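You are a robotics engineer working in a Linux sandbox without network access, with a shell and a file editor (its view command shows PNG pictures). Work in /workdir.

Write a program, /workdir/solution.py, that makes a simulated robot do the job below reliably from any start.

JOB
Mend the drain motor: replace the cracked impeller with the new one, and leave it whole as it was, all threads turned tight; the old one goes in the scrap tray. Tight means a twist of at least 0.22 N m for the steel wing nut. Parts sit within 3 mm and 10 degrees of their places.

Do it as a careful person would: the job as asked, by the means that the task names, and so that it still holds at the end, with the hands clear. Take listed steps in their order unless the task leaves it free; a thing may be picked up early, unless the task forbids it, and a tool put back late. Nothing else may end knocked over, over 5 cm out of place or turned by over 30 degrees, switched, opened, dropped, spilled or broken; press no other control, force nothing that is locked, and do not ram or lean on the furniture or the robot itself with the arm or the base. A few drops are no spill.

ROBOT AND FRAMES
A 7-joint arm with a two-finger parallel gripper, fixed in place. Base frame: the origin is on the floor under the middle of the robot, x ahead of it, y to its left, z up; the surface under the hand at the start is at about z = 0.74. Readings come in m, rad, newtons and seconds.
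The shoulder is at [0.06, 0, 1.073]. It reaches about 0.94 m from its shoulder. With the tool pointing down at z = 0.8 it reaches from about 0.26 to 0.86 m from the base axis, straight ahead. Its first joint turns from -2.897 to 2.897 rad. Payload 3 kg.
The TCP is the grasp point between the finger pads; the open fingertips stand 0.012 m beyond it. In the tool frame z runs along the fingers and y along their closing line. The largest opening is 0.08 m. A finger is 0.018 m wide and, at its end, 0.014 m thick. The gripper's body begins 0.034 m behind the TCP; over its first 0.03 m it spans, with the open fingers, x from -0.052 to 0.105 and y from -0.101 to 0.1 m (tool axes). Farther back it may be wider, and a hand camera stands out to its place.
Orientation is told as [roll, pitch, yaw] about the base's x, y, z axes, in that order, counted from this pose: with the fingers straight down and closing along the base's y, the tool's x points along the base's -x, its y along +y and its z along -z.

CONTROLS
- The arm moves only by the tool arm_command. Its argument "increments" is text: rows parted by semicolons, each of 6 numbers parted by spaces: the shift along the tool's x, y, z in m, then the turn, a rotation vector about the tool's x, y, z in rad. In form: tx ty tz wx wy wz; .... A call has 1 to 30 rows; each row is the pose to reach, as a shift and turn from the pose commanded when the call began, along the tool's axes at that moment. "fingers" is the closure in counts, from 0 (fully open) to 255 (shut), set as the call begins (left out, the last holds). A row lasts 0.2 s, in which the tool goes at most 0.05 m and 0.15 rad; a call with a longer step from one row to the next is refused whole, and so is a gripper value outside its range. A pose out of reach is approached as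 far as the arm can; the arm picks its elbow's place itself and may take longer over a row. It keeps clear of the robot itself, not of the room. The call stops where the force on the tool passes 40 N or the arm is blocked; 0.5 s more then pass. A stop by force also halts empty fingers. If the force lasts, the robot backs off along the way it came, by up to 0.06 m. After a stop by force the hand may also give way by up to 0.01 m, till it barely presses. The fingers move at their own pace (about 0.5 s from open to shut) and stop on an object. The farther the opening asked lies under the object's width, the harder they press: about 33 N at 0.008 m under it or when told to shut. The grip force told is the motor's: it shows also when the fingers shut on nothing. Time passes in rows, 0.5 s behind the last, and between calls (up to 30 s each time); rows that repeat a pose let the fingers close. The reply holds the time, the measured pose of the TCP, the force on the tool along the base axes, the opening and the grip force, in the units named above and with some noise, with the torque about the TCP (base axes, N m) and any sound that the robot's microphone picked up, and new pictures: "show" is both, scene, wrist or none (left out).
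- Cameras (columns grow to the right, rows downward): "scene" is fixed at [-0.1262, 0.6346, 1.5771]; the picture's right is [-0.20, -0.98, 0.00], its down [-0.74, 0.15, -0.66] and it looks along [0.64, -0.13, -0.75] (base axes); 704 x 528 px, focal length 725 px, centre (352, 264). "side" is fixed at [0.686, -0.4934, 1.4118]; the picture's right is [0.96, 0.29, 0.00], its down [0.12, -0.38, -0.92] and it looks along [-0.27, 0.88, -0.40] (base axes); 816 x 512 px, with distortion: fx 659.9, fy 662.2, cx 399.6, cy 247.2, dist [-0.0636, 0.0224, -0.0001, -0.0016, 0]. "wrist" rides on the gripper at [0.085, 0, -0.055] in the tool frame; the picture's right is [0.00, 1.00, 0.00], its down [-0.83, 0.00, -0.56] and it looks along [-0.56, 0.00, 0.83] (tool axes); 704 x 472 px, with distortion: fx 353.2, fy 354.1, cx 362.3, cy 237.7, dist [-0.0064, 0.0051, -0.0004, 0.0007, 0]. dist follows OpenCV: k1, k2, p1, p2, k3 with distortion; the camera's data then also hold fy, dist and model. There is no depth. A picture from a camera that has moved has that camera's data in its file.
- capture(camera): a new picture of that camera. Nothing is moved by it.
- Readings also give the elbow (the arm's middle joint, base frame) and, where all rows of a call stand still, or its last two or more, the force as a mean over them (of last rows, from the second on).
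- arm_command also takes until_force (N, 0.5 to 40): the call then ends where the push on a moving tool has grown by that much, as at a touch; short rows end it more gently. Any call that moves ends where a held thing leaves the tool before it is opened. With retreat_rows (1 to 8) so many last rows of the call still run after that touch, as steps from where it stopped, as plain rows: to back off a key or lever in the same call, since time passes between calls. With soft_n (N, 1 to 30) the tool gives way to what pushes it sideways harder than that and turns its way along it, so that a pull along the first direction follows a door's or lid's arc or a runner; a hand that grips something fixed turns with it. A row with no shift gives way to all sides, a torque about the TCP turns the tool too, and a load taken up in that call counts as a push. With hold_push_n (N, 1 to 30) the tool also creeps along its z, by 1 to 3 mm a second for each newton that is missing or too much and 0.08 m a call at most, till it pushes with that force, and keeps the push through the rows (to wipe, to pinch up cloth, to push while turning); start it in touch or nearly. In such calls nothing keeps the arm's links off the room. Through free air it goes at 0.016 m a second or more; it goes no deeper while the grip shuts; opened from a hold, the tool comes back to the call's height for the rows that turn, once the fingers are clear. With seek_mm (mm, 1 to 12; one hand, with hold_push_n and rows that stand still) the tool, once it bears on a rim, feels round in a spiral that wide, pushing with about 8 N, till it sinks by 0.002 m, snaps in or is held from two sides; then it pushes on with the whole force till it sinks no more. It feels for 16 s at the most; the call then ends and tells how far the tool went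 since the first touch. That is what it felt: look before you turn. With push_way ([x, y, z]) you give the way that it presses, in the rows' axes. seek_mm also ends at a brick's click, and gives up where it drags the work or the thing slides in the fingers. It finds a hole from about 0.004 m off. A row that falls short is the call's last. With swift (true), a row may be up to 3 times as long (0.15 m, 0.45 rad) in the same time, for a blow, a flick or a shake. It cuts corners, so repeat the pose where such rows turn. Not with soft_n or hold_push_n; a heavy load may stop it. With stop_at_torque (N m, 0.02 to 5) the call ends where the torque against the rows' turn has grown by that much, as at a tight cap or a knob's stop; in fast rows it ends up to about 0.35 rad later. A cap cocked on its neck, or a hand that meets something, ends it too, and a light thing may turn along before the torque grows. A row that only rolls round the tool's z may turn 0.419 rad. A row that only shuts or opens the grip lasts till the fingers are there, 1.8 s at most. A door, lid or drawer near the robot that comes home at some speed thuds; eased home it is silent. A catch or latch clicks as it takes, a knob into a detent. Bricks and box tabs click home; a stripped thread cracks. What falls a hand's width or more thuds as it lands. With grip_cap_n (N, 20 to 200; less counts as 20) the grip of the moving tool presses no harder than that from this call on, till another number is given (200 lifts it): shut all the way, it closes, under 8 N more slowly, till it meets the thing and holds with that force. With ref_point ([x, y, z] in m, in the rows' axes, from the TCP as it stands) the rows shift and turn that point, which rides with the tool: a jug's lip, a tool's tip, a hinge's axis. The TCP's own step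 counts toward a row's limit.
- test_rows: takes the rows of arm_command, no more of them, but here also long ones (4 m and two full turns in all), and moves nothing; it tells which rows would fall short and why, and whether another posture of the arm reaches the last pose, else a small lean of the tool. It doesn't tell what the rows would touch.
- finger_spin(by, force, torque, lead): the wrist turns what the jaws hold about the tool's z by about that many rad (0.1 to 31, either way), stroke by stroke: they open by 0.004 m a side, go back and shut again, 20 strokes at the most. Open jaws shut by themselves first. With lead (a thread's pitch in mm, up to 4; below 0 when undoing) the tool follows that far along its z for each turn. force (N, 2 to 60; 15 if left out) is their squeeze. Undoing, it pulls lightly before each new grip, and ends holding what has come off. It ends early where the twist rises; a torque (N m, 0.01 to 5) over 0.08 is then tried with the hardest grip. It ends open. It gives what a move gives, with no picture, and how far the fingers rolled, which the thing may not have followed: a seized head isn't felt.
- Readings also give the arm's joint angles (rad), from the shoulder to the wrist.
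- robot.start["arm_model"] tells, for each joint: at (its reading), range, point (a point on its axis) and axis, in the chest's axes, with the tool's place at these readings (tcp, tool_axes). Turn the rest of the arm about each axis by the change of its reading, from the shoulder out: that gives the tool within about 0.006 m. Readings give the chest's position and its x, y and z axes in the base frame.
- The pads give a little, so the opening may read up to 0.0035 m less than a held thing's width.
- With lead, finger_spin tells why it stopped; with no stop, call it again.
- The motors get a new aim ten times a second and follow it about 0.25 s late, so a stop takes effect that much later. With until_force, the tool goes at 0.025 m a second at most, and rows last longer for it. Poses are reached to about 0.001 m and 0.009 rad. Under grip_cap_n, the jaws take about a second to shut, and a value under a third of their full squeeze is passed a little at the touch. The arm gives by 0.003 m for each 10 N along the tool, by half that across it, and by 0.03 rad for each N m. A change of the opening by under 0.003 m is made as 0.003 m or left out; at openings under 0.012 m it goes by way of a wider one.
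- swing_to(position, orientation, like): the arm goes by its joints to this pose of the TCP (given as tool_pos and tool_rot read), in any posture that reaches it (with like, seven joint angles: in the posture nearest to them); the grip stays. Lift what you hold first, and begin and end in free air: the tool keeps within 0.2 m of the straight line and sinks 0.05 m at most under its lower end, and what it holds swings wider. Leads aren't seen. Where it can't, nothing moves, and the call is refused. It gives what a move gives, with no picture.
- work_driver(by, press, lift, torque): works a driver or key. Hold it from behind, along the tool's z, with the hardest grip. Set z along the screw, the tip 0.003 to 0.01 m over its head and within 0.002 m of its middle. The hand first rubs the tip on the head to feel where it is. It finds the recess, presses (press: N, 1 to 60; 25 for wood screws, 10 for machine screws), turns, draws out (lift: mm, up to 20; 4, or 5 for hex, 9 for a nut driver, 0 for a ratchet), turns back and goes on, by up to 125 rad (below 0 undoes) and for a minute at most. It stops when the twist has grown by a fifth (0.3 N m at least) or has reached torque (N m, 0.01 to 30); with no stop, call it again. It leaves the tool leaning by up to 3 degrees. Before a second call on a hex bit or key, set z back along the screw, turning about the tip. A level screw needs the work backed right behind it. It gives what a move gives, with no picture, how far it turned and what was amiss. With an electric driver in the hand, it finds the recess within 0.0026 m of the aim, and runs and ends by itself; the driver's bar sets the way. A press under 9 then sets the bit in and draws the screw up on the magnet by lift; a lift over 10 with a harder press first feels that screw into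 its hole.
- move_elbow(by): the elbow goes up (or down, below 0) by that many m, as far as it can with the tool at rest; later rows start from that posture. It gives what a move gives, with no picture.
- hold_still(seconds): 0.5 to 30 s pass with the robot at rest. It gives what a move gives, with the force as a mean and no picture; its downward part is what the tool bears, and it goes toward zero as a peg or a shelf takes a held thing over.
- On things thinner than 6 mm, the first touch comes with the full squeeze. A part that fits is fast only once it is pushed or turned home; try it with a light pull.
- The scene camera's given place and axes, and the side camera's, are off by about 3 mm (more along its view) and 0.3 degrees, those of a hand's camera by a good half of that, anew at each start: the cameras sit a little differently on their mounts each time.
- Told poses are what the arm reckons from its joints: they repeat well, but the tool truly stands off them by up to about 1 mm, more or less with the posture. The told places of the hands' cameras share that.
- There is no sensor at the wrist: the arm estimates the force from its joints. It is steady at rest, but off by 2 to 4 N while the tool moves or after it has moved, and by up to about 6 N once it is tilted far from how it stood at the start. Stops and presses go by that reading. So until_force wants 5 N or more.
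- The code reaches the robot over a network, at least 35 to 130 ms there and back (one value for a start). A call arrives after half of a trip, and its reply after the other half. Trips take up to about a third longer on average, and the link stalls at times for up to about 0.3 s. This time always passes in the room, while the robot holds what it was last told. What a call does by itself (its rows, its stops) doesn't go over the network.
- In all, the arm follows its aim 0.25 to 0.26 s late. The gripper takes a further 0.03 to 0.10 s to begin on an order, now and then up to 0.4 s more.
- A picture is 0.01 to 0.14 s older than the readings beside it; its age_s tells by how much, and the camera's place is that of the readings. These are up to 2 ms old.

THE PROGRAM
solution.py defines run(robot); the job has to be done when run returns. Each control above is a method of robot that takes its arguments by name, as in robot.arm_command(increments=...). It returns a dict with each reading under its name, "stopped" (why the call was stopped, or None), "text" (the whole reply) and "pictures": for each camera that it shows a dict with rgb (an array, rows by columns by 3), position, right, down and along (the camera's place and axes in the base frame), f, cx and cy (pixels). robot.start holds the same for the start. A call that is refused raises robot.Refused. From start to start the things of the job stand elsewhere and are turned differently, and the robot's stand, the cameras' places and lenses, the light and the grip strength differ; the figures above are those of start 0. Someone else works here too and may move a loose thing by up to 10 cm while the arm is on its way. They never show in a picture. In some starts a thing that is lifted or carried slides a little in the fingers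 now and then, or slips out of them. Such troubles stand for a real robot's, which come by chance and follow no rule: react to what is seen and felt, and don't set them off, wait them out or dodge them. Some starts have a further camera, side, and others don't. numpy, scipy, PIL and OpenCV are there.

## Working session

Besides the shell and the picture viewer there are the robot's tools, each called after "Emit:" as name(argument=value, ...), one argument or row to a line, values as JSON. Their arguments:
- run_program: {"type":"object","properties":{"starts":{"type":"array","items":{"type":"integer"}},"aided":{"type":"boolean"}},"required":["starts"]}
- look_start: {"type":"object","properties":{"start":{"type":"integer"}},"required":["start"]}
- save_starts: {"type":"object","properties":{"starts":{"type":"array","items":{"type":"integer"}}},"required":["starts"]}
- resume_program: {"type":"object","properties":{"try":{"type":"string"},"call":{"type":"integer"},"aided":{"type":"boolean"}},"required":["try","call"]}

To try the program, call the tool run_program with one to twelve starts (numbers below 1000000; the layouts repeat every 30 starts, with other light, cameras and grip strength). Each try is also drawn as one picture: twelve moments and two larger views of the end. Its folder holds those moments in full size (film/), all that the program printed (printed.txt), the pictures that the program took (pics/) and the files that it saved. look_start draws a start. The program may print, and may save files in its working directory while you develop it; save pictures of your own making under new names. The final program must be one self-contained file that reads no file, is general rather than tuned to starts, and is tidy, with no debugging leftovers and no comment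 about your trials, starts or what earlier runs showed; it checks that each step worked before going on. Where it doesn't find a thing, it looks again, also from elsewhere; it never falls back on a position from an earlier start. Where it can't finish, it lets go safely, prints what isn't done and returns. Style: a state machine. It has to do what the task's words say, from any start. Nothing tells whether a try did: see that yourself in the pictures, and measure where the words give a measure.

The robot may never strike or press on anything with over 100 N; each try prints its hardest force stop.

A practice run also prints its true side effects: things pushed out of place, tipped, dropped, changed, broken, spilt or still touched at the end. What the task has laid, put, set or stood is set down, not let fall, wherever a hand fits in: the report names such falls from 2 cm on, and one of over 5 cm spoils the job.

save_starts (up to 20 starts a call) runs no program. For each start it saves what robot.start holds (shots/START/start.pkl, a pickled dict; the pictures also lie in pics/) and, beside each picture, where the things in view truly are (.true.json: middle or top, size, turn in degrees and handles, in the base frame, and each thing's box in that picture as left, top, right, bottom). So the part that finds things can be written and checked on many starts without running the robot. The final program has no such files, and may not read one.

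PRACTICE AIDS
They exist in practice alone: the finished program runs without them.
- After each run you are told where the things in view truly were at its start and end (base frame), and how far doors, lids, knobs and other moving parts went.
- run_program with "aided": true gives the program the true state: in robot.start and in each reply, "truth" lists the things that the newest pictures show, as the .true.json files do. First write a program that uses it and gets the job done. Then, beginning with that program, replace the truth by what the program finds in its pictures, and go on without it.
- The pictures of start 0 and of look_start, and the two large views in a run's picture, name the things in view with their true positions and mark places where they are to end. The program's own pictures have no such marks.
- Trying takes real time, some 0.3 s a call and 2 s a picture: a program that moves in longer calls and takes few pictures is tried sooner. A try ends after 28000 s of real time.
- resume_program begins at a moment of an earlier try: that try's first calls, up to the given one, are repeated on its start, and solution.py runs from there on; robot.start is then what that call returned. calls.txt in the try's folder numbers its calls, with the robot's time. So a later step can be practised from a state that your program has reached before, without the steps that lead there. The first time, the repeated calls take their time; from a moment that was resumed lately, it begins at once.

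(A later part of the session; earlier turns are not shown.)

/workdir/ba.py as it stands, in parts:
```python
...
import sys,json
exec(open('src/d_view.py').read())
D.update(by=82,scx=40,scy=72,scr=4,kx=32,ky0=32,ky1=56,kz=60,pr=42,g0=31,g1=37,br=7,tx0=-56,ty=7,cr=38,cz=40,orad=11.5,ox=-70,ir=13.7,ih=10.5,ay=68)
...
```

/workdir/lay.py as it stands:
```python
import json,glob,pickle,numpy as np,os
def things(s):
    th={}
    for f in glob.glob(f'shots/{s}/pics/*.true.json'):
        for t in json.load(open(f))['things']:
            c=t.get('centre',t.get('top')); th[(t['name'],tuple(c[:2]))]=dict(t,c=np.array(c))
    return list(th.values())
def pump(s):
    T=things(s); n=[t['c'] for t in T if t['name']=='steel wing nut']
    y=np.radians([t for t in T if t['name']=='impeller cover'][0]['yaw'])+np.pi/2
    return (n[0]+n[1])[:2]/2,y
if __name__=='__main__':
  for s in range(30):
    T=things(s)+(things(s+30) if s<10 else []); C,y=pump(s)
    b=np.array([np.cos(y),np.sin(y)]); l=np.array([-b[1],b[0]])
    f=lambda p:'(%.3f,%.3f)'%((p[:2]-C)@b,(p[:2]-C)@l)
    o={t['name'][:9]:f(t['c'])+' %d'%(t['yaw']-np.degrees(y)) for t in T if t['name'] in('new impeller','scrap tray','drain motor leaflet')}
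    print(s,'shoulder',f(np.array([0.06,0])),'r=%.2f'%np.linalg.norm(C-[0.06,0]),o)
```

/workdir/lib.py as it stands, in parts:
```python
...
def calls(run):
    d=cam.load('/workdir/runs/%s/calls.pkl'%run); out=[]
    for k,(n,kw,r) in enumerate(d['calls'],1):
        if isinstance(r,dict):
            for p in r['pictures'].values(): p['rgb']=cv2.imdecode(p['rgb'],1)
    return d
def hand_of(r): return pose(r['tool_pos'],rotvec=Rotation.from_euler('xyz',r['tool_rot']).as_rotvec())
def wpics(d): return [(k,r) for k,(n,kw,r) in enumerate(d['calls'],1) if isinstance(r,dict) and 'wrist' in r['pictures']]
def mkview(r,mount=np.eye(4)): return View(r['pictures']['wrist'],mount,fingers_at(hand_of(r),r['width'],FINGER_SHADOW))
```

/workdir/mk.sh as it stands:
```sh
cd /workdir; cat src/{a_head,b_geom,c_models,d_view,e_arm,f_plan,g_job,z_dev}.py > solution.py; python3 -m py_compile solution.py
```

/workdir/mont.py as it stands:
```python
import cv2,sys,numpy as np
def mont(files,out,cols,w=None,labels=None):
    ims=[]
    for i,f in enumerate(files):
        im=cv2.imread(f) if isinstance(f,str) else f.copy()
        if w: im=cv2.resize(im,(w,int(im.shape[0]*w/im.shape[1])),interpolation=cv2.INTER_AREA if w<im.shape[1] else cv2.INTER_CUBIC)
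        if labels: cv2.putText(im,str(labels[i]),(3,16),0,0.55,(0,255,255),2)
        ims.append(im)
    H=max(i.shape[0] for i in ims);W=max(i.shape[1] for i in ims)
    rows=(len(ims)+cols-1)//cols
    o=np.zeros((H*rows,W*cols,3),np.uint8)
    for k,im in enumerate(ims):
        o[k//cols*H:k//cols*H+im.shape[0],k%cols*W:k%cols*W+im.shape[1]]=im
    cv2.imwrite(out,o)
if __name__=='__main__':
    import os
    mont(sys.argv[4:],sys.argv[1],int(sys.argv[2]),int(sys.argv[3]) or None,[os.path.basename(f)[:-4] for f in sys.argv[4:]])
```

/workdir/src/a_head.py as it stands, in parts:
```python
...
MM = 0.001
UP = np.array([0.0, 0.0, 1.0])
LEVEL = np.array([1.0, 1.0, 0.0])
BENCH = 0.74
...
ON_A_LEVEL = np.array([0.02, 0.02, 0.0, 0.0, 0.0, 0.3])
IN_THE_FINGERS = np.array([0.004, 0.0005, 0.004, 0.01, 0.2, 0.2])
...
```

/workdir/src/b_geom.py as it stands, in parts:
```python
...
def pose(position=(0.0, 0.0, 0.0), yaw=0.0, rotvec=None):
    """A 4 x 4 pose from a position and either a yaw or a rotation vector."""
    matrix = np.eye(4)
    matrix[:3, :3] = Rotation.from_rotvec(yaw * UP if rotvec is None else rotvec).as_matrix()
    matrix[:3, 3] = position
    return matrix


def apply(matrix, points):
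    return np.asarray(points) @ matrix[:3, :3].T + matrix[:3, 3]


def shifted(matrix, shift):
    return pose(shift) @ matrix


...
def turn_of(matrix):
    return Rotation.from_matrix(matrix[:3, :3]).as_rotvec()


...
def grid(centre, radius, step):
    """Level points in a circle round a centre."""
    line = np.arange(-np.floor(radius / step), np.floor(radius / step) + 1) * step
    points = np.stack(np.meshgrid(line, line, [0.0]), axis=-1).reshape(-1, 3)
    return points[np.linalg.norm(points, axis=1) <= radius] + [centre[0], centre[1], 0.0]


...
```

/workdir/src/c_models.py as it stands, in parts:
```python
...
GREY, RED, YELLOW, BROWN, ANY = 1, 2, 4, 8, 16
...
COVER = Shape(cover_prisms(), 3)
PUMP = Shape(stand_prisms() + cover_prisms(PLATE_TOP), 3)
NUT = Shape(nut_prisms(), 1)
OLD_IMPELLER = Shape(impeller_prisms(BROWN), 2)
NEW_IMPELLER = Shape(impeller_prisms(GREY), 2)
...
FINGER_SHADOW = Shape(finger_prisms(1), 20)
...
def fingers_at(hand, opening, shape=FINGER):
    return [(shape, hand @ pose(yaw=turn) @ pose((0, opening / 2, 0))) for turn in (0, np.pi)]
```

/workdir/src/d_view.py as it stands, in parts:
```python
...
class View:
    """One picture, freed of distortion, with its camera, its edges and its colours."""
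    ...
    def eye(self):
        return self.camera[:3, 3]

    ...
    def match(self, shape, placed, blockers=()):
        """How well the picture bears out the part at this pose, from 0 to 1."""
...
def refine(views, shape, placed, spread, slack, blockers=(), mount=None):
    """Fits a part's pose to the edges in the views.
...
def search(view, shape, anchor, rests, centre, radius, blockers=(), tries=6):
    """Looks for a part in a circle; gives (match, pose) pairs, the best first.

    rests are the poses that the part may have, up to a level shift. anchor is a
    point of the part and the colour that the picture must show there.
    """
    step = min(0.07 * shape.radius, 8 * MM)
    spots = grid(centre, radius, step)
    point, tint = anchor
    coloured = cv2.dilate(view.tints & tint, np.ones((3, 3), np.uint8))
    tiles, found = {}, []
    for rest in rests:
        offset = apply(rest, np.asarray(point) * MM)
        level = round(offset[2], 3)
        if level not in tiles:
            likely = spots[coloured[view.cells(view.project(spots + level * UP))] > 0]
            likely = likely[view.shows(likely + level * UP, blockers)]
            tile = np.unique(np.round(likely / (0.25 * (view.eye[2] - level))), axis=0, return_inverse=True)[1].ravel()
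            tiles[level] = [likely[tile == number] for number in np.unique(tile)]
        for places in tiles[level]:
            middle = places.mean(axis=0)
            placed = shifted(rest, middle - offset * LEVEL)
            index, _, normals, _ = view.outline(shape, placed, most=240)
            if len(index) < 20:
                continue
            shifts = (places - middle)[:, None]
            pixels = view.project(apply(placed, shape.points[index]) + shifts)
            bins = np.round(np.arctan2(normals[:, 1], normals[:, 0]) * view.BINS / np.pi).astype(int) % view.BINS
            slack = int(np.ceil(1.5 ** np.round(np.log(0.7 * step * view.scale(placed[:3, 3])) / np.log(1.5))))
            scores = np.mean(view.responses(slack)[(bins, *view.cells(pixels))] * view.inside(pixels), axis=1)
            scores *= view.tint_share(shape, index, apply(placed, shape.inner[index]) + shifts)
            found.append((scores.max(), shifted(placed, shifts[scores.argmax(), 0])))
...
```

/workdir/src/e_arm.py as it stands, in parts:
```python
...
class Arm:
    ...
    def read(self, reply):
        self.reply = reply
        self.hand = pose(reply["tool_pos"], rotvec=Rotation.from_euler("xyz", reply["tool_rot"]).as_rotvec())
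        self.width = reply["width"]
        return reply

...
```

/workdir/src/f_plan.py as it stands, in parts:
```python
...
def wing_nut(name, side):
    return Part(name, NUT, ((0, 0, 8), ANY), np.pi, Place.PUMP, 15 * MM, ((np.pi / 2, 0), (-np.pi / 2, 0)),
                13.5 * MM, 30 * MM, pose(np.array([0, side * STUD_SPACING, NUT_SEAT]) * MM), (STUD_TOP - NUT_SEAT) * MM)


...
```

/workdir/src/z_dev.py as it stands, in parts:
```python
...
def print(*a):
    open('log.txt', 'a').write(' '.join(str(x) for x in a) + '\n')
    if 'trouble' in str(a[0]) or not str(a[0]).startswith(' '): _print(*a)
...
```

View /workdir/o.png

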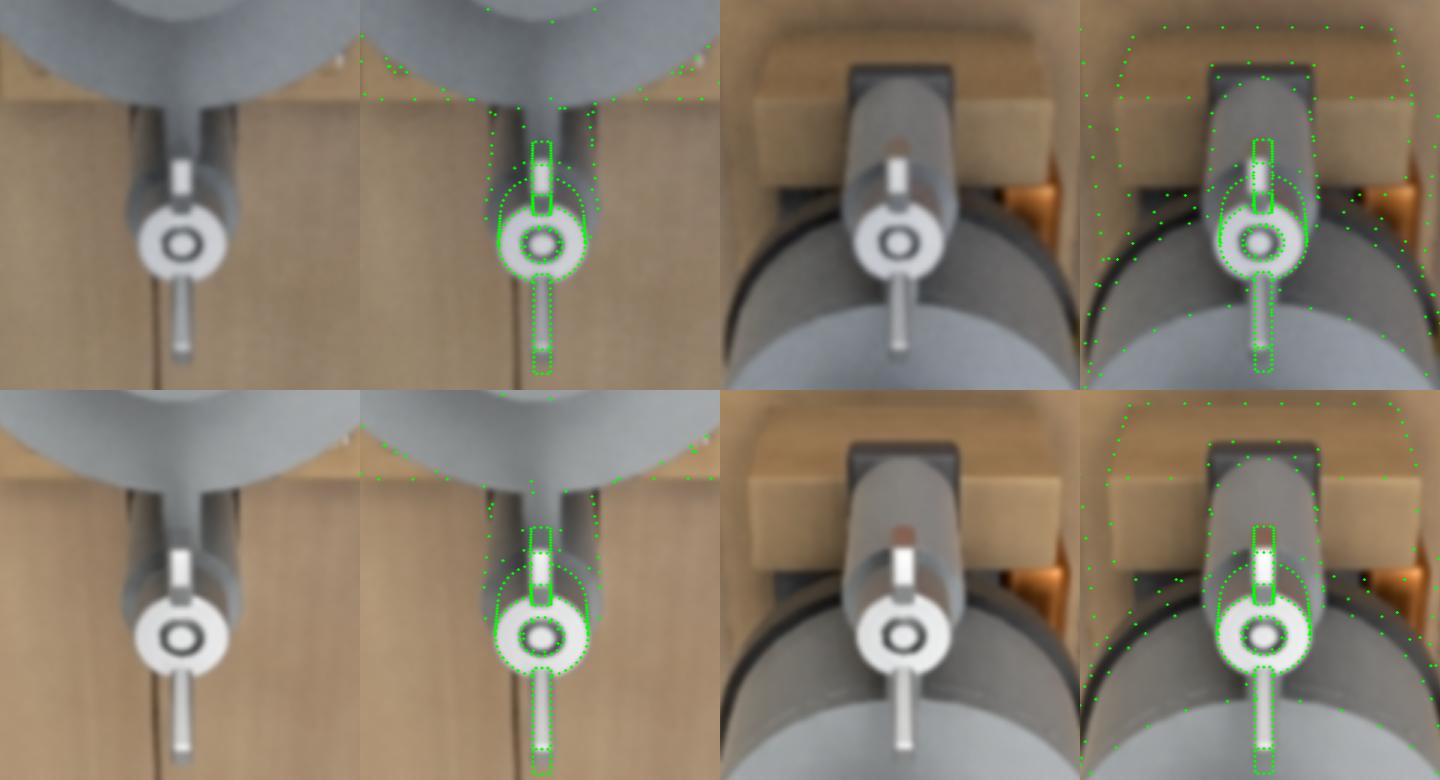

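```bash
cd /workdir && python3 - <<'EOF'
import re
p='src/d_view.py'; s=open(p).read()
s=s.replace("""    spots = grid(centre, radius, step)
    point, tint = anchor
""","""    point, tint = np.asarray(anchor[0]) * MM, anchor[1]
    spots = grid(centre, radius + np.linalg.norm(point), step)
""")
s=s.replace("offset = apply(rest, np.asarray(point) * MM)","offset = apply(rest, point)")
s=s.replace("""        for places in tiles[level]:
            middle""","""        for places in tiles[level]:
            places = places[np.linalg.norm((places - offset - centre) * LEVEL, axis=1) <= radius]
            if not len(places):
                continue
            middle""")
open(p,'w').write(s)
p='src/f_plan.py'; s=open(p).read()
s=s.replace("((0, 0, 8), ANY)","((0, 0, 12), ANY)")
open(p,'w').write(s)
EOF
bash mk.sh
```

```text
(no output)
```

Emit:
run_program(
  starts=[2,3,4,6],
  aided=true,
)

```text
start 2: the program ran to its end; ended at 600 s after 354 calls; force stops 2, the hardest at 40 N; side effects: none; picture: runs/015_start2/film.png
truly, at the start (base frame, m): new impeller middle [0.379, 0.508, 0.754], turned 31.0 degrees; impeller cover middle [0.179, 0.611, 0.859], turned -45.0 degrees; steel wing nut middle [0.15, 0.663, 0.872], turned -45.0 degrees; steel wing nut middle [0.232, 0.581, 0.872], turned -45.0 degrees; scrap tray top [0.28, 0.454, 0.744], turned -35.0 degrees
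truly, at the end (base frame, m): new impeller middle [0.191, 0.623, 0.84], turned 45.0 degrees; impeller cover middle [0.179, 0.612, 0.859], turned -45.0 degrees; steel wing nut middle [0.15, 0.663, 0.872], turned 130.0 degrees; steel wing nut middle [0.144, 0.457, 0.75], turned 45.0 degrees; cracked impeller middle [0.281, 0.455, 0.758], turned -65.0 degrees; scrap tray top [0.28, 0.454, 0.744], turned -35.0 degrees; drain motor leaflet middle [0.395, 0.757, 0.873], turned -54.0 degrees; scrap tray middle [0.28, 0.454, 0.754], turned -35.0 degrees
          trouble: the left wing nut does not get tight
          trouble: the hand did not arrive (stopped in row 2: the force on the tool passed its limit at 40 N (the readings are from after the stop); the commanded pose is now the measured one)
          trouble: the hand did not arrive (stopped in row 2: the force on the tool passed its limit at 40 N (the readings are from after the stop); the commanded pose is now the measured one)
real 640 cpu 20

start 3: the program ran to its end; ended at 608 s after 349 calls; force stops 0; side effects: none; picture: runs/015_start3/film.png
truly, at the start (base frame, m): new impeller middle [0.488, 0.435, 0.754], turned -62.0 degrees; impeller cover middle [0.286, 0.646, 0.859], turned -45.0 degrees; steel wing nut middle [0.256, 0.699, 0.872], turned -45.0 degrees; steel wing nut middle [0.338, 0.617, 0.872], turned -45.0 degrees; scrap tray top [0.424, 0.542, 0.744], turned -149.0 degrees; feed board middle [0.612, 0.286, 0.746], turned 45.0 degrees; feed board middle [0.559, 0.339, 0.746], turned 45.0 degrees; pressure bar middle [0.658, 0.24, 0.747], turned 45.0 degrees; top bridge middle [0.717, 0.181, 0.75], turned 45.0 degrees
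truly, at the end (base frame, m): new impeller middle [0.297, 0.657, 0.84], turned -45.0 degrees; impeller cover middle [0.286, 0.646, 0.859], turned -45.0 degrees; steel wing nut middle [0.256, 0.699, 0.872], turned 116.0 degrees; steel wing nut middle [0.252, 0.493, 0.75], turned 45.0 degrees; cracked impeller middle [0.423, 0.542, 0.758], turned -73.0 degrees; scrap tray top [0.424, 0.542, 0.744], turned -149.0 degrees; drain motor leaflet middle [0.432, 0.859, 0.873], turned -35.0 degrees; scrap tray middle [0.424, 0.542, 0.754], turned -149.0 degrees
          trouble: the left wing nut does not get tight
          trouble: the hand did not arrive (stopped in row 3: the held thing left the tool; the commanded pose is now the measured one)
real 653 cpu 20

start 4: the program ran to its end; ended at 152 s after 87 calls; force stops 0; side effects: none; picture: runs/015_start4/film.png
truly, at the start (base frame, m): new impeller middle [0.459, 0.506, 0.754], turned -36.0 degrees; impeller cover middle [0.25, 0.611, 0.859], turned -45.0 degrees; steel wing nut middle [0.221, 0.663, 0.872], turned -45.0 degrees; steel wing nut middle [0.303, 0.581, 0.872], turned -45.0 degrees; scrap tray top [0.378, 0.456, 0.744], turned -45.0 degrees
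truly, at the end (base frame, m): new impeller middle [0.459, 0.506, 0.754], turned -36.0 degrees; impeller cover middle [0.25, 0.611, 0.859], turned -45.0 degrees; steel wing nut middle [0.142, 0.66, 0.747], turned 50.0 degrees; steel wing nut middle [0.303, 0.581, 0.872], turned -45.0 degrees; scrap tray top [0.378, 0.456, 0.744], turned -45.0 degrees; scrap tray middle [0.378, 0.456, 0.754], turned -45.0 degrees; drain motor leaflet middle [0.444, 0.811, 0.873], turned -42.0 degrees
          trouble: the hand did not arrive (stopped in row 4: the held thing left the tool; the commanded pose is now the measured one)
real 164 cpu 11

start 6: the program ran to its end; ended at 422 s after 254 calls; force stops 1, the hardest at 40 N; side effects: none; picture: runs/015_start6/film.png
truly, at the start (base frame, m): new impeller middle [0.574, 0.484, 0.754], turned 93.0 degrees; impeller cover middle [0.286, 0.646, 0.859], turned -45.0 degrees; steel wing nut middle [0.256, 0.699, 0.872], turned -45.0 degrees; steel wing nut middle [0.338, 0.617, 0.872], turned -45.0 degrees; scrap tray top [0.386, 0.526, 0.744], turned -31.0 degrees
truly, at the end (base frame, m): new impeller middle [0.297, 0.658, 0.84], turned 134.0 degrees; impeller cover middle [0.285, 0.646, 0.859], turned -45.0 degrees; steel wing nut middle [0.256, 0.699, 0.878], turned -157.0 degrees; steel wing nut middle [0.253, 0.493, 0.75], turned 45.0 degrees; cracked impeller middle [0.385, 0.526, 0.758], turned -31.0 degrees; scrap tray top [0.386, 0.526, 0.744], turned -31.0 degrees; drain motor leaflet middle [0.421, 0.819, 0.873], turned -48.0 degrees; scrap tray middle [0.386, 0.526, 0.754], turned -31.0 degrees
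          trouble: the left wing nut does not go on
          trouble: the hand did not arrive (stopped in row 3: the force on the tool passed its limit at 40 N (the readings are from after the stop); the commanded pose is now the measured one)
real 452 cpu 21
```

```bash
cd /workdir && grep -v pic runs/015_start2/log.txt | cut -c1-170 | sed -n '/scrap cracked/,/recover/p' | head -110
```

```text
 319.8 s  scrap cracked impeller
      spot scrap tray 0.012 [0.78, 0.66, 0.43] [0.28   0.4537 0.74  ] -35.4
      hold cracked impeller 0.68 0.72 [0.4 0.3 0.1] [ 0.003 -0.043  0.005] 0.0147
      #192 stop: stopped in row 10: the force on the tool changed by as much as was asked; the commanded pose now lies on the r
      down True 0.1
 330.8 s  confirm cracked impeller
      spot cracked impeller 0.012 [0.81, 0.59, 0.58] [0.2798 0.4539 0.744 ] 24.6
      free [ 0.3  0.1 -0.6] 0.014 [-0.0542 -0.1824 -0.082 ]
 331.5 s  choose cracked impeller
 331.5 s  grasp new impeller
      grip 30.0 True [-16.   0.]
      spot new impeller 0.012 [0.85, 0.84, 0.61] [0.3772 0.5068 0.74  ] 30.6
      grip 30.0 True [-14.   0.]
 340.4 s  lift new impeller
      hold new impeller 0.64 0.71 [-0.5  0.3  0.8] [ 0.001 -0.054  0.   ] 0.0147
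 343.4 s  fit new impeller
      hold new impeller 0.62 0.68 [-0.3  0.3  1. ] [-0.001 -0.074 -0.002] 0.0147
      #208 stop: stopped in row 7: the force on the tool changed by as much as was asked; the commanded pose now lies on the ro
      fit -0.6 [ 0.3 -0.1]
 353.2 s  confirm new impeller
      spot new impeller 0.012 [0.82, 0.82, 0.82] [0.1896 0.6215 0.826 ] 44.7
      free [-0.5 -0.4  1.5] 0.015 [-0.0001  0.0001  0.    ]
 354.0 s  choose new impeller
 354.0 s  grasp cover
      grip 30.0 True [0. 0.]
      spot cover 0.012 [0.83, 0.71, 0.45] [0.0093 0.6814 0.74  ] 44.9
      grip 30.0 True [0. 0.]
 364.2 s  lift cover
      hold cover 0.58 0.8 [-0.1  0.4  0.8] [ 0.003 -0.002  0.001] 0.0265
 367.3 s  fit cover
      hold cover 0.68 0.79 [-0.   0.3  0.5] [ 0.003 -0.002 -0.001] 0.0265
      #224 stop: stopped in row 15: the force on the tool changed by as much as was asked; the commanded pose now lies on the r
      fit -0.3 [0.1 0.3]
 378.1 s  confirm cover
      spot cover 0.012 [0.81, 0.69, 0.49] [0.1896 0.6222 0.824 ] 45.0
      free [-0.2 -0.1  0.5] 0.001 [0.0004 0.0006 0.    ]
 378.9 s  choose cover
 378.9 s  grasp left wing nut
      grip 28.0 True [-29.   0.]
      spot left wing nut 0.012 [0.64, 0.45, 0.42] [0.0684 0.5012 0.74  ] -74.6
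      grip 28.0 True [-29.   0.]
 389.0 s  lift left wing nut
      hold left wing nut 0.46 0.67 [0.2 0.  0.8] [ 0.002  0.002 -0.015] 0.0132
 392.1 s  fit left wing nut
      hold left wing nut 0.32 0.67 [ 0.4 -0.4  1.3] [0.001 0.002 0.011] 0.0132
      #242 stop: stopped in row 5: the force on the tool changed by as much as was asked; the commanded pose now lies on the ro
      fit 5.2 [1.1 0.4]
 404.9 s  tighten left wing nut
      turn 1.0 False 0.06 [3.3, 0.7, 1.6] 0.0132 4.5
      turn 2.0 False 0.21 [3.3, 5.0, -0.6] 0.0132 5.2
      turn 3.0 False 0.28 [4.9, 4.1, -1.1] 0.0132 4.5
      turn 4.0 False 0.21 [3.5, 0.8, -1.8] 0.0132 4.0
      turn 5.0 False 0.14 [1.1, 2.7, -1.6] 0.0132 3.5
      turn 6.0 False 0.22 [1.5, 2.9, -0.3] 0.0132 3.0
      turn 7.0 False 0.26 [0.3, 3.3, -0.5] 0.0132 2.4
      turn 8.0 False 0.4 [2.1, 0.5, -1.4] 0.0132 2.2
      turn 8.14 False 0.16 [-1.2, -2.0, -0.6] 0.0132 1.7
      turn 9.0 False 0.29 [2.2, 4.4, -0.6] 0.0132 1.1
      turn 10.0 False 0.31 [1.9, 5.3, 0.7] 0.0132 1.1
      turn 10.17 False 0.12 [-0.4, 0.9, 1.0] 0.0132 1.0
      turn 11.0 False 0.1 [2.5, 0.5, -0.4] 0.0132 0.6
      turn 12.0 False 0.3 [2.9, 0.7, 1.0] 0.0132 -0.3
      #298 stop: stopped in row 5: the torque grew by the amount asked; the commanded pose is now the measured one
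      turn 12.13 True 0.07 [0.5, 0.2, 0.8] 0.0132 0.0
      #301 stop: stopped in row 3: the torque grew by the amount asked; the commanded pose is now the measured one
      turn 12.22 True 0.21 [1.4, -0.7, 2.2] 0.0132 0.0
      #304 stop: stopped in row 5: the torque grew by the amount asked; the commanded pose is now the measured one
      turn 12.39 True 0.18 [-0.8, 0.2, 0.1] 0.014 0.0
      #307 stop: stopped in row 2: the torque grew by the amount asked; the commanded pose is now the measured one
      turn 12.41 True 0.24 [0.9, 0.8, -0.4] 0.014 0.0
      #310 stop: stopped in row 3: the torque grew by the amount asked; the commanded pose is now the measured one
      turn 12.44 True 0.24 [0.0, 0.0, 1.3] 0.014 0.0
      #313 stop: stopped in row 3: the torque grew by the amount asked; the commanded pose is now the measured one
      turn 12.49 True 0.22 [-0.1, -0.7, -0.7] 0.014 -0.1
      #316 stop: stopped in row 2: the torque grew by the amount asked; the commanded pose is now the measured one
      turn 12.51 True 0.28 [0.8, 0.3, 1.0] 0.014 -0.1
      #319 stop: stopped in row 3: the torque grew by the amount asked; the commanded pose is now the measured one
      turn 12.54 True 0.15 [1.0, 0.5, -0.1] 0.014 -0.1
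      #322 stop: stopped in row 3: the torque grew by the amount asked; the commanded pose is now the measured one
      turn 12.57 True 0.12 [1.6, 0.1, -0.1] 0.014 -0.2
      #325 stop: stopped in row 2: the torque grew by the amount asked; the commanded pose is now the measured one
      turn 12.58 True 0.16 [0.7, 0.2, -0.9] 0.014 0.0
      #328 stop: stopped in row 2: the torque grew by the amount asked; the commanded pose is now the measured one
      turn 12.59 True 0.04 [-0.3, -1.9, 0.1] 0.014 0.0
      #331 stop: stopped in row 2: the torque grew by the amount asked; the commanded pose is now the measured one
      turn 12.61 True 0.09 [-0.5, -1.0, -0.5] 0.014 0.0
      #334 stop: stopped in row 2: the torque grew by the amount asked; the commanded pose is now the measured one
      turn 12.62 True 0.1 [1.2, -1.3, -0.9] 0.014 0.0
      #337 stop: stopped in row 2: the torque grew by the amount asked; the commanded pose is now the measured one
      turn 12.64 True 0.18 [0.0, -0.5, 0.1] 0.014 0.0
          trouble: the left wing nut does not get tight
 593.0 s  recover left wing nut
```

```bash
cd /workdir && grep -v pic runs/015_start6/log.txt | cut -c1-170 | sed -n '/fit new/,/tool_rot/p' | head -60; grep -v pic runs/015_start4/log.txt | cut -c1-200 | sed -n '/lift left/,/finger_force/p'
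```

```text
 349.5 s  fit new impeller
      hold new impeller 0.69 0.69 [-0.3 -0.1  0. ] [ 0.001 -0.063 -0.005] 0.0147
      #208 stop: stopped in row 7: the force on the tool changed by as much as was asked; the commanded pose now lies on the ro
      fit 0.2 [-0.2  0.1]
 360.0 s  confirm new impeller
      spot new impeller 0.012 [0.84, 0.84, 0.84] [0.2976 0.6575 0.826 ] -45.7
      free [-0.4 -0.4  1.4] 0.014 [ 0.0004 -0.0002  0.    ]
 360.8 s  choose new impeller
 360.8 s  grasp cover
      grip 30.0 True [-0.  0.]
      spot cover 0.012 [0.82, 0.69, 0.44] [0.0427 0.6728 0.74  ] 44.7
      grip 30.0 True [-0.  0.]
 371.5 s  lift cover
      hold cover 0.64 0.86 [-0.2 -0.4  0.4] [ 0.002 -0.009  0.005] 0.0266
 374.5 s  fit cover
      hold cover 0.59 0.82 [-0.6 -0.3  0.4] [-0.    -0.007  0.003] 0.0266
      #224 stop: stopped in row 15: the force on the tool changed by as much as was asked; the commanded pose now lies on the r
      fit -0.0 [-0.2  0. ]
 385.6 s  confirm cover
      spot cover 0.012 [0.82, 0.69, 0.46] [0.2968 0.6572 0.824 ] 45.1
      free [-0.1 -0.1  0.6] 0.001 [-0.0004  0.0001  0.    ]
 386.4 s  choose cover
 386.4 s  grasp left wing nut
      grip 28.0 True [-31.   0.]
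      spot left wing nut 0.012 [0.73, 0.5, 0.47] [0.1778 0.5373 0.74  ] -74.1
      grip 28.0 True [-29.   0.]
 396.4 s  lift left wing nut
      hold left wing nut 0.69 0.73 [0.3 0.  0.2] [ 0.002 -0.008 -0.011] 0.0133
 399.5 s  fit left wing nut
      hold left wing nut 0.48 0.58 [-2.2  0.   0.6] [-0.     0.025 -0.002] 0.0129
      #241 stop: stopped in row 3: the force on the tool changed by as much as was asked; the commanded pose now lies on the ro
      fit 9.2 [-0.2  0.3]
      #242 stop: stopped in row 5: it sank and bears again, or is held from two sides; the commanded pose is now the measured o
      seek 8.9 [-0.3  0.2] stopped in row 5: it sank and bears again, or is held from two sides; the commanded pose is now the measured one
      #243 stop: stopped in row 3: the force on the tool changed by as much as was asked; the commanded pose now lies on the ro
      fit 8.9
          trouble: the left wing nut does not go on
 417.1 s  recover left wing nut
      recover time_s: 417.1
tool_pos: [0.2559, 0.6987, 0.8859]
tool_rot: [-0.005, 0.005, -2.634]
 144.7 s  lift left wing nut
      hold left wing nut 0.55 0.72 [ 0.8 -0.3  0.1] [-0.    -0.007  0.002] 0.0133
 147.1 s  park left wing nut
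      #80 stop: stopped in row 4: the held thing left the tool; the commanded pose is now the measured one
      #80 heard: thud
          trouble: the hand did not arrive (stopped in row 4: the held thing left the tool; the commanded pose is now the measured one)
 148.5 s  recover left wing nut
      recover time_s: 148.5
tool_pos: [0.1692, 0.5547, 0.9048]
tool_rot: [-0.002, 0.003, -2.788]
force: [-1.2, 0.5, -0.8]
wrist_torque: [-0.03, -0.01, 0.02]
width: 0.0
finger_force: 22.3
```

```bash
cd /workdir && cat > t12.py <<'EOF'
from lib import *
d=calls('015_start4'); W=wpics(d); print([k for k,_ in W])
for k in range(77,82):
    n,kw,r=d['calls'][k-1]; print(k,n,{a:(b if a!='increments' else len(b.split(';'))) for a,b in kw.items()},r['tool_pos'],r['width'])
ims=[r['pictures']['wrist']['rgb'][:,:,::-1] for k,r in W[-2:]]
print(W[-1][1]['truth'])
d=calls('015_start6'); W=wpics(d); print([k for k,_ in W])
W=dict(W)
ks=[k for k in W if 230<k<250]
for k in ks: print(k,W[k]['width'],[t for t in W[k]['truth'] if 'nut' in t['name']])
ims+=[W[k]['pictures']['wrist']['rgb'][:,:,::-1] for k in ks[1:3]]
mont([np.ascontiguousarray(i) for i in ims],'o.png',2)
EOF
python3 t12.py
```

```text
[3, 5, 7, 9, 11, 79, 81, 85]
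77 arm_command {'increments': 2} [0.2212, 0.6629, 0.8856] 0.0133
78 arm_command {'increments': 5, 'until_force': 14} [0.2209, 0.663, 0.9046] 0.0133
79 arm_command {'increments': 1, 'show': 'wrist'} [0.2208, 0.6629, 0.9043] 0.0133
80 arm_command {'increments': 10} [0.1692, 0.5547, 0.9048] 0.0
81 arm_command {'increments': 1, 'show': 'wrist'} [0.1691, 0.5548, 0.9049] 0.0
[{'name': 'new impeller', 'centre': [0.459, 0.506, 0.754], 'size': [0.052, 0.052, 0.028], 'yaw': -36.0, 'tilt': 0, 'foot_top_z': [0.74, 0.768]}, {'name': 'impeller cover', 'centre': [0.25, 0.611, 0.859], 'size': [0.134, 0.108, 0.07], 'yaw': -45.0, 'tilt': 0, 'foot_top_z': [0.824, 0.894]}, {'name': 'steel wing nut', 'centre': [0.142, 0.66, 0.747], 'size': [0.038, 0.014, 0.021], 'yaw': 50.0, 'tilt': 90, 'foot_top_z': [0.74, 0.754]}, {'name': 'steel wing nut', 'centre': [0.303, 0.581, 0.872], 'size': [0.038, 0.014, 0.021], 'yaw': -45.0, 'tilt': 0, 'foot_top_z': [0.862, 0.883]}, {'name': 'scrap tray', 'top': [0.378, 0.456, 0.744], 'size': [0.108, 0.078], 'yaw': -45.0}, {'name': 'scrap tray', 'centre': [0.378, 0.456, 0.754], 'size': [0.12, 0.09, 0.028], 'yaw': -45.0, 'tilt': 0, 'foot_top_z': [0.74, 0.768]}, {'name': 'drain motor leaflet', 'centre': [0.444, 0.811, 0.873], 'size': [0.42, 0.193, 0.265], 'yaw': -42.0, 'tilt': 0, 'foot_top_z': [0.74, 1.005]}]
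[3, 5, 7, 9, 11, 79, 81, 86, 88, 156, 158, 163, 166, 172, 174, 179, 181, 187, 189, 190, 195, 197, 204, 206, 211, 213, 220, 222, 227, 229, 236, 239, 244, 248, 252]
236 0.0133 [{'name': 'steel wing nut', 'centre': [0.178, 0.537, 0.8], 'size': [0.038, 0.014, 0.021], 'yaw': 16.0, 'tilt': 0, 'foot_top_z': [0.79, 0.811]}, {'name': 'steel wing nut', 'centre': [0.253, 0.493, 0.75], 'size': [0.038, 0.014, 0.021], 'yaw': 45.0, 'tilt': 0, 'foot_top_z': [0.74, 0.761]}]
239 0.0129 [{'name': 'steel wing nut', 'centre': [0.257, 0.699, 0.894], 'size': [0.038, 0.014, 0.021], 'yaw': -150.0, 'tilt': 0, 'foot_top_z': [0.884, 0.905]}, {'name': 'steel wing nut', 'centre': [0.253, 0.493, 0.75], 'size': [0.038, 0.014, 0.021], 'yaw': 45.0, 'tilt': 0, 'foot_top_z': [0.74, 0.761]}]
244 0.0129 [{'name': 'steel wing nut', 'centre': [0.256, 0.699, 0.878], 'size': [0.038, 0.014, 0.021], 'yaw': -151.0, 'tilt': 0, 'foot_top_z': [0.868, 0.889]}, {'name': 'steel wing nut', 'centre': [0.253, 0.493, 0.75], 'size': [0.038, 0.014, 0.021], 'yaw': 45.0, 'tilt': 0, 'foot_top_z': [0.74, 0.761]}]
248 0.0 [{'name': 'steel wing nut', 'centre': [0.256, 0.699, 0.878], 'size': [0.038, 0.014, 0.021], 'yaw': -157.0, 'tilt': 0, 'foot_top_z': [0.868, 0.889]}, {'name': 'steel wing nut', 'centre': [0.253, 0.493, 0.75], 'size': [0.038, 0.014, 0.021], 'yaw': 45.0, 'tilt': 0, 'foot_top_z': [0.74, 0.761]}]
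```

View /workdir/o.png

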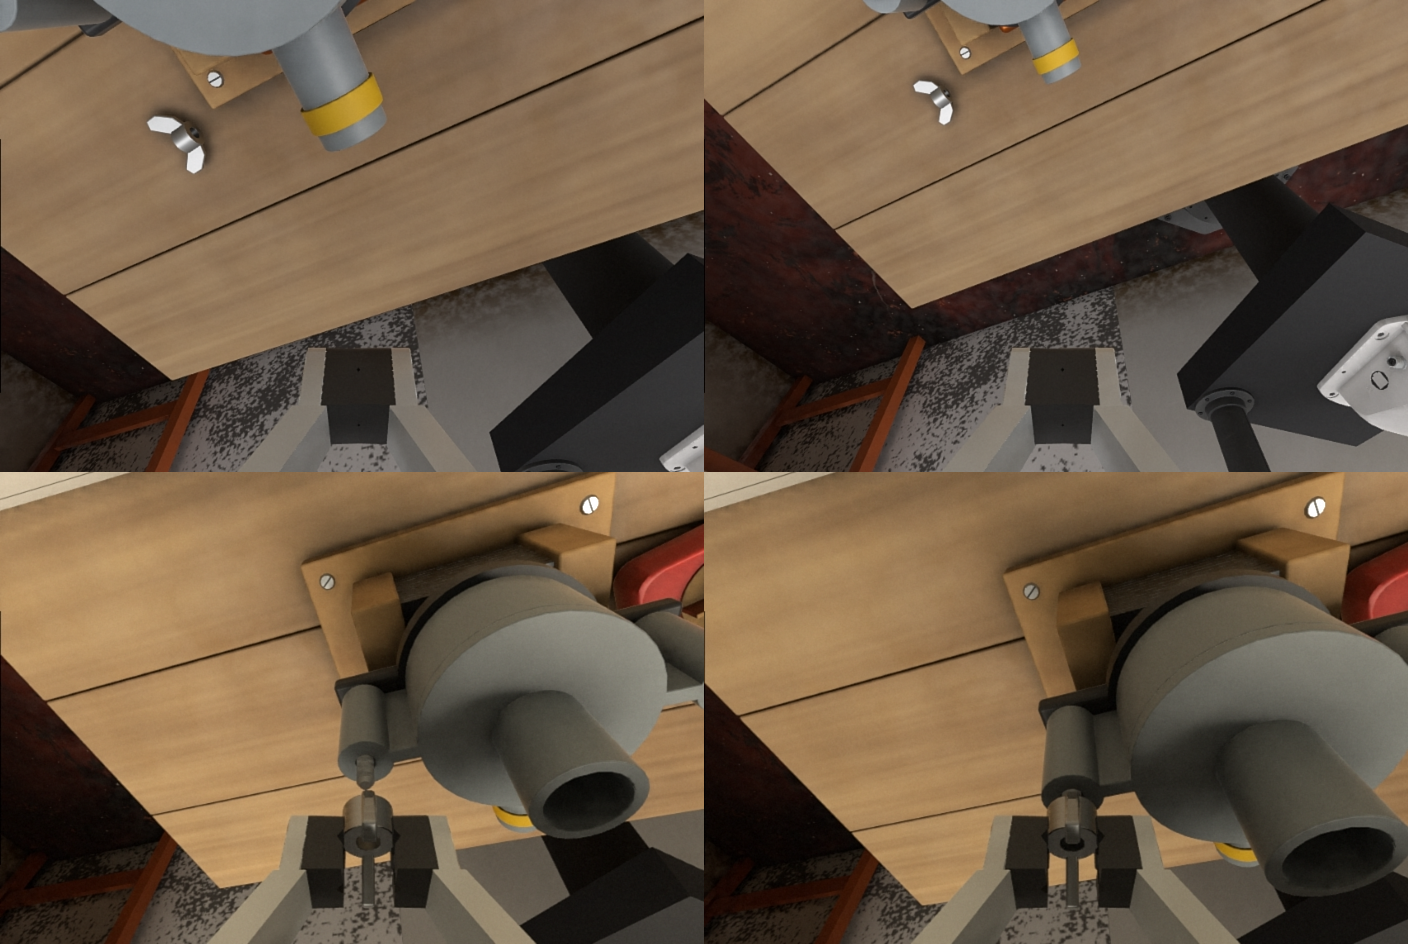

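```bash
cd /workdir && cat > t13.py <<'EOF'
from lib import *
import lay
def calib(d,s):
    W=wpics(d); C,y=lay.pump(s%30)
    V=[mkview(r) for k,r in W[:4]]
    return refine(V,PUMP,pose((*C,BENCH),y),ON_A_LEVEL,8*MM,mount=np.eye(4))
SH={'steel':(NUT,15,10.5),'impel':(COVER,58,35),'crack':(OLD_IMPELLER,28.5,14),'new i':(NEW_IMPELLER,28.5,14)}
if __name__=='__main__':
  for s in (6,2,3):
    d=calls('015_start%d'%s); P,M=calib(d,s)
    for k,r in wpics(d):
        if not 0.01<r['width']<0.028: continue
        H=hand_of(r)
        t=min([t for t in r['truth'] if t['name'][:5] in SH],key=lambda t:np.linalg.norm(np.array(t['centre'])-H[:3,3]))
        sh,g,c=SH[t['name'][:5]]
        held=np.linalg.inv(pose(g*MM*UP,np.pi/2 if sh is NUT else 0))
        v=View(r['pictures']['wrist'],M,fingers_at(np.eye(4),r['width'],FINGER_SHADOW),H)
        res=[]
        for dz in (0,-3,-6,-9):
            h=refine([v],sh,shifted(held,dz*MM*UP),IN_THE_FINGERS,2*MM)[0]
            h=refine([v],sh,h,IN_THE_FINGERS,1*MM)[0]
            res.append((v.match(sh,h),h))
        m,h=max(res,key=lambda p:p[0])
        print(s,k,t['name'][:9],'true dz %.1f'%((t['foot_top_z'][0]-H[2,3])/MM+g),'m0 %.2f'%v.match(sh,held),np.round([a for a,_ in res],2),((h-held)[:3,3]/MM).round(1),turn_of(h@np.linalg.inv(held)).round(3))
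EOF
python3 t13.py
```

```text
6 79 steel win true dz 0.1 m0 0.67 [0.74 0.44 0.36 0.34] [ 0.2  0.2 -0.2] [-0.001 -0.013  0.026]
6 81 steel win true dz -0.2 m0 0.67 [0.76 0.75 0.41 0.39] [-0.1  0.4 -0.2] [-0.003 -0.006  0.03 ]
6 156 steel win true dz 0.2 m0 0.63 [0.7  0.63 0.41 0.4 ] [-0.   0.2 -0.4] [ 0.002 -0.013 -0.017]
6 158 steel win true dz -2.9 m0 0.37 [0.71 0.7  0.62 0.43] [-0.8  0.5 -2.3] [ 0.    -0.003 -0.021]
6 172 impeller  true dz -0.2 m0 0.49 [0.83 0.42 0.41 0.34] [ 0.2 -0.2  0.8] [-0.001  0.001 -0.002]
6 174 impeller  true dz -0.5 m0 0.52 [0.86 0.45 0.4  0.34] [0.1 0.3 0.9] [-0.     0.    -0.002]
6 187 cracked i true dz 0.1 m0 0.66 [0.72 0.72 0.58 0.5 ] [ 0.3 -0.1  0.9] [ 0.001 -0.091  0.004]
6 189 cracked i true dz -0.2 m0 0.70 [0.77 0.78 0.52 0.4 ] [ 0.7 -0.1  0.5] [ 0.001 -0.048 -0.001]
6 190 cracked i true dz -0.2 m0 0.70 [0.76 0.76 0.62 0.39] [ 0.7 -0.2  0.4] [-0.001 -0.041 -0.001]
6 204 new impel true dz -0.1 m0 0.67 [0.74 0.75 0.52 0.36] [0.2 0.2 0.7] [-0.    -0.061 -0.007]
6 206 new impel true dz 0.0 m0 0.69 [0.7  0.7  0.69 0.49] [-0.2 -0.1  0.1] [ 0.002 -0.071 -0.009]
6 220 impeller  true dz 0.0 m0 0.64 [0.86 0.85 0.4  0.34] [-0.2 -0.4  0.4] [ 0.002 -0.009  0.005]
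6 222 impeller  true dz -0.8 m0 0.59 [0.82 0.82 0.41 0.35] [-0.6 -0.4  0.4] [-0.    -0.007  0.003]
6 236 steel win true dz 0.2 m0 0.69 [0.74 0.51 0.5  0.45] [0.4 0.  0.2] [ 0.003 -0.008 -0.011]
6 239 steel win true dz -3.4 m0 0.48 [0.57 0.78 0.78 0.46] [-0.2  0.3 -3.2] [ 0.003 -0.009 -0.011]
6 244 steel win true dz -2.9 m0 0.40 [0.54 0.69 0.5  0.35] [-0.5  0.6 -2.7] [-0.004  0.003  0.022]
2 79 steel win true dz -0.4 m0 0.48 [0.68 0.67 0.49 0.44] [ 0.3 -0.5  0. ] [-0.001  0.002  0.02 ]
2 81 steel win true dz -0.8 m0 0.47 [0.65 0.42 0.37 0.38] [ 1.5 -0.5 -0.2] [ 0.    -0.026  0.022]
2 156 steel win true dz -1.1 m0 0.48 [0.73 0.42 0.36 0.39] [ 1.1 -0.6 -0.4] [-0.001 -0.016  0.01 ]
2 158 steel win true dz -0.7 m0 0.44 [0.68 0.68 0.41 0.37] [ 1.1 -0.7 -0.6] [ 0.002 -0.004  0.023]
2 172 impeller  true dz -0.9 m0 0.49 [0.79 0.79 0.4  0.41] [-0.5  0.6  0. ] [ 0.002 -0.005  0.001]
2 174 impeller  true dz -0.1 m0 0.63 [0.8  0.8  0.38 0.38] [-0.6  0.1  0.3] [ 0.001 -0.007  0.   ]
2 187 cracked i true dz -0.1 m0 0.62 [0.7  0.7  0.56 0.48] [-0.   0.3  0.9] [ 0.004 -0.085 -0.002]
2 189 cracked i true dz -0.0 m0 0.68 [0.75 0.75 0.62 0.3 ] [0.4 0.3 0. ] [ 0.006 -0.043  0.006]
2 190 cracked i true dz 0.1 m0 0.68 [0.74 0.73 0.63 0.31] [0.4 0.3 0.2] [ 0.006 -0.045  0.006]
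2 204 new impel true dz 0.3 m0 0.63 [0.71 0.71 0.71 0.36] [-0.5  0.3  0.8] [ 0.001 -0.053  0.002]
2 206 new impel true dz 0.0 m0 0.62 [0.68 0.69 0.63 0.48] [-0.3  0.4  1. ] [-0.001 -0.075  0.001]
2 220 impeller  true dz 0.3 m0 0.58 [0.8  0.8  0.38 0.34] [-0.1  0.5  0.8] [ 0.004 -0.002  0.001]
2 222 impeller  true dz 0.2 m0 0.68 [0.79 0.79 0.39 0.32] [0.  0.4 0.5] [ 0.004 -0.003  0.   ]
2 236 steel win true dz 0.2 m0 0.46 [0.67 0.42 0.39 0.41] [0.2 0.  0.8] [ 0.004  0.002 -0.014]
2 240 steel win true dz 0.7 m0 0.32 [0.67 0.4  0.36 0.35] [ 0.6 -0.5  1.2] [-0.001 -0.001  0.01 ]
2 340 steel win true dz -0.0 m0 0.45 [0.48 0.34 0.38 0.45] [-0.1  0.5 -0. ] [-0.002  0.004  0.022]
2 344 steel win true dz -4.1 m0 0.38 [0.38 0.44 0.43 0.39] [ 0.6  0.3 -4. ] [-0.002  0.017  0.024]
3 79 steel win true dz 0.2 m0 0.56 [0.75 0.73 0.43 0.48] [-0.   0.5 -0.3] [-0.003 -0.013 -0.006]
3 81 steel win true dz -0.8 m0 0.59 [0.74 0.75 0.47 0.43] [ 0.1  0.2 -0.7] [-0.002 -0.007 -0.004]
3 156 steel win true dz -0.9 m0 0.71 [0.76 0.76 0.39 0.36] [ 0.2  0.2 -0.4] [-0.003 -0.013  0.002]
3 158 steel win true dz -0.9 m0 0.59 [0.75 0.5  0.48 0.5 ] [ 0.5  0.4 -0.3] [-0.001 -0.01  -0.025]
3 172 impeller  true dz -0.7 m0 0.52 [0.82 0.44 0.43 0.36] [ 0.5 -0.5  0.2] [ 0.003 -0.001  0.005]
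3 174 impeller  true dz -0.3 m0 0.50 [0.84 0.45 0.43 0.34] [ 0.5 -0.4  0.5] [ 0.004 -0.002  0.005]
3 187 cracked i true dz -0.5 m0 0.61 [0.75 0.75 0.56 0.4 ] [ 0.  -0.4  0.8] [ 0.002 -0.089  0.006]
3 189 cracked i true dz -0.5 m0 0.51 [0.79 0.77 0.64 0.37] [-0.3 -0.7 -0.1] [0.001 0.021 0.008]
3 190 cracked i true dz -0.5 m0 0.52 [0.78 0.78 0.64 0.37] [-0.2 -0.7 -0.1] [-0.     0.015  0.008]
3 204 new impel true dz -0.4 m0 0.56 [0.71 0.71 0.57 0.41] [-0.1 -0.6  0.7] [-0.003 -0.066  0.004]
3 206 new impel true dz -0.3 m0 0.60 [0.76 0.7  0.64 0.48] [-0.7 -0.5 -0.5] [-0.003  0.058  0.007]
3 220 impeller  true dz 0.6 m0 0.63 [0.83 0.45 0.44 0.36] [-0.1 -0.3  0.7] [ 0.001 -0.003  0.002]
3 222 impeller  true dz -0.5 m0 0.71 [0.83 0.83 0.43 0.37] [-0.2 -0.3  0.3] [ 0.002 -0.005  0.001]
3 236 steel win true dz 0.1 m0 0.42 [0.69 0.44 0.43 0.47] [ 0.3 -0.5  0.6] [0.001 0.002 0.022]
3 239 steel win true dz -0.1 m0 0.71 [0.75 0.46 0.48 0.46] [-0.   0.1  0.3] [ 0.002 -0.008 -0.002]
3 339 steel win true dz 0.5 m0 0.48 [0.54 0.4  0.41 0.45] [ 0.6 -0.3 -0.2] [-0.    -0.027  0.031]
```

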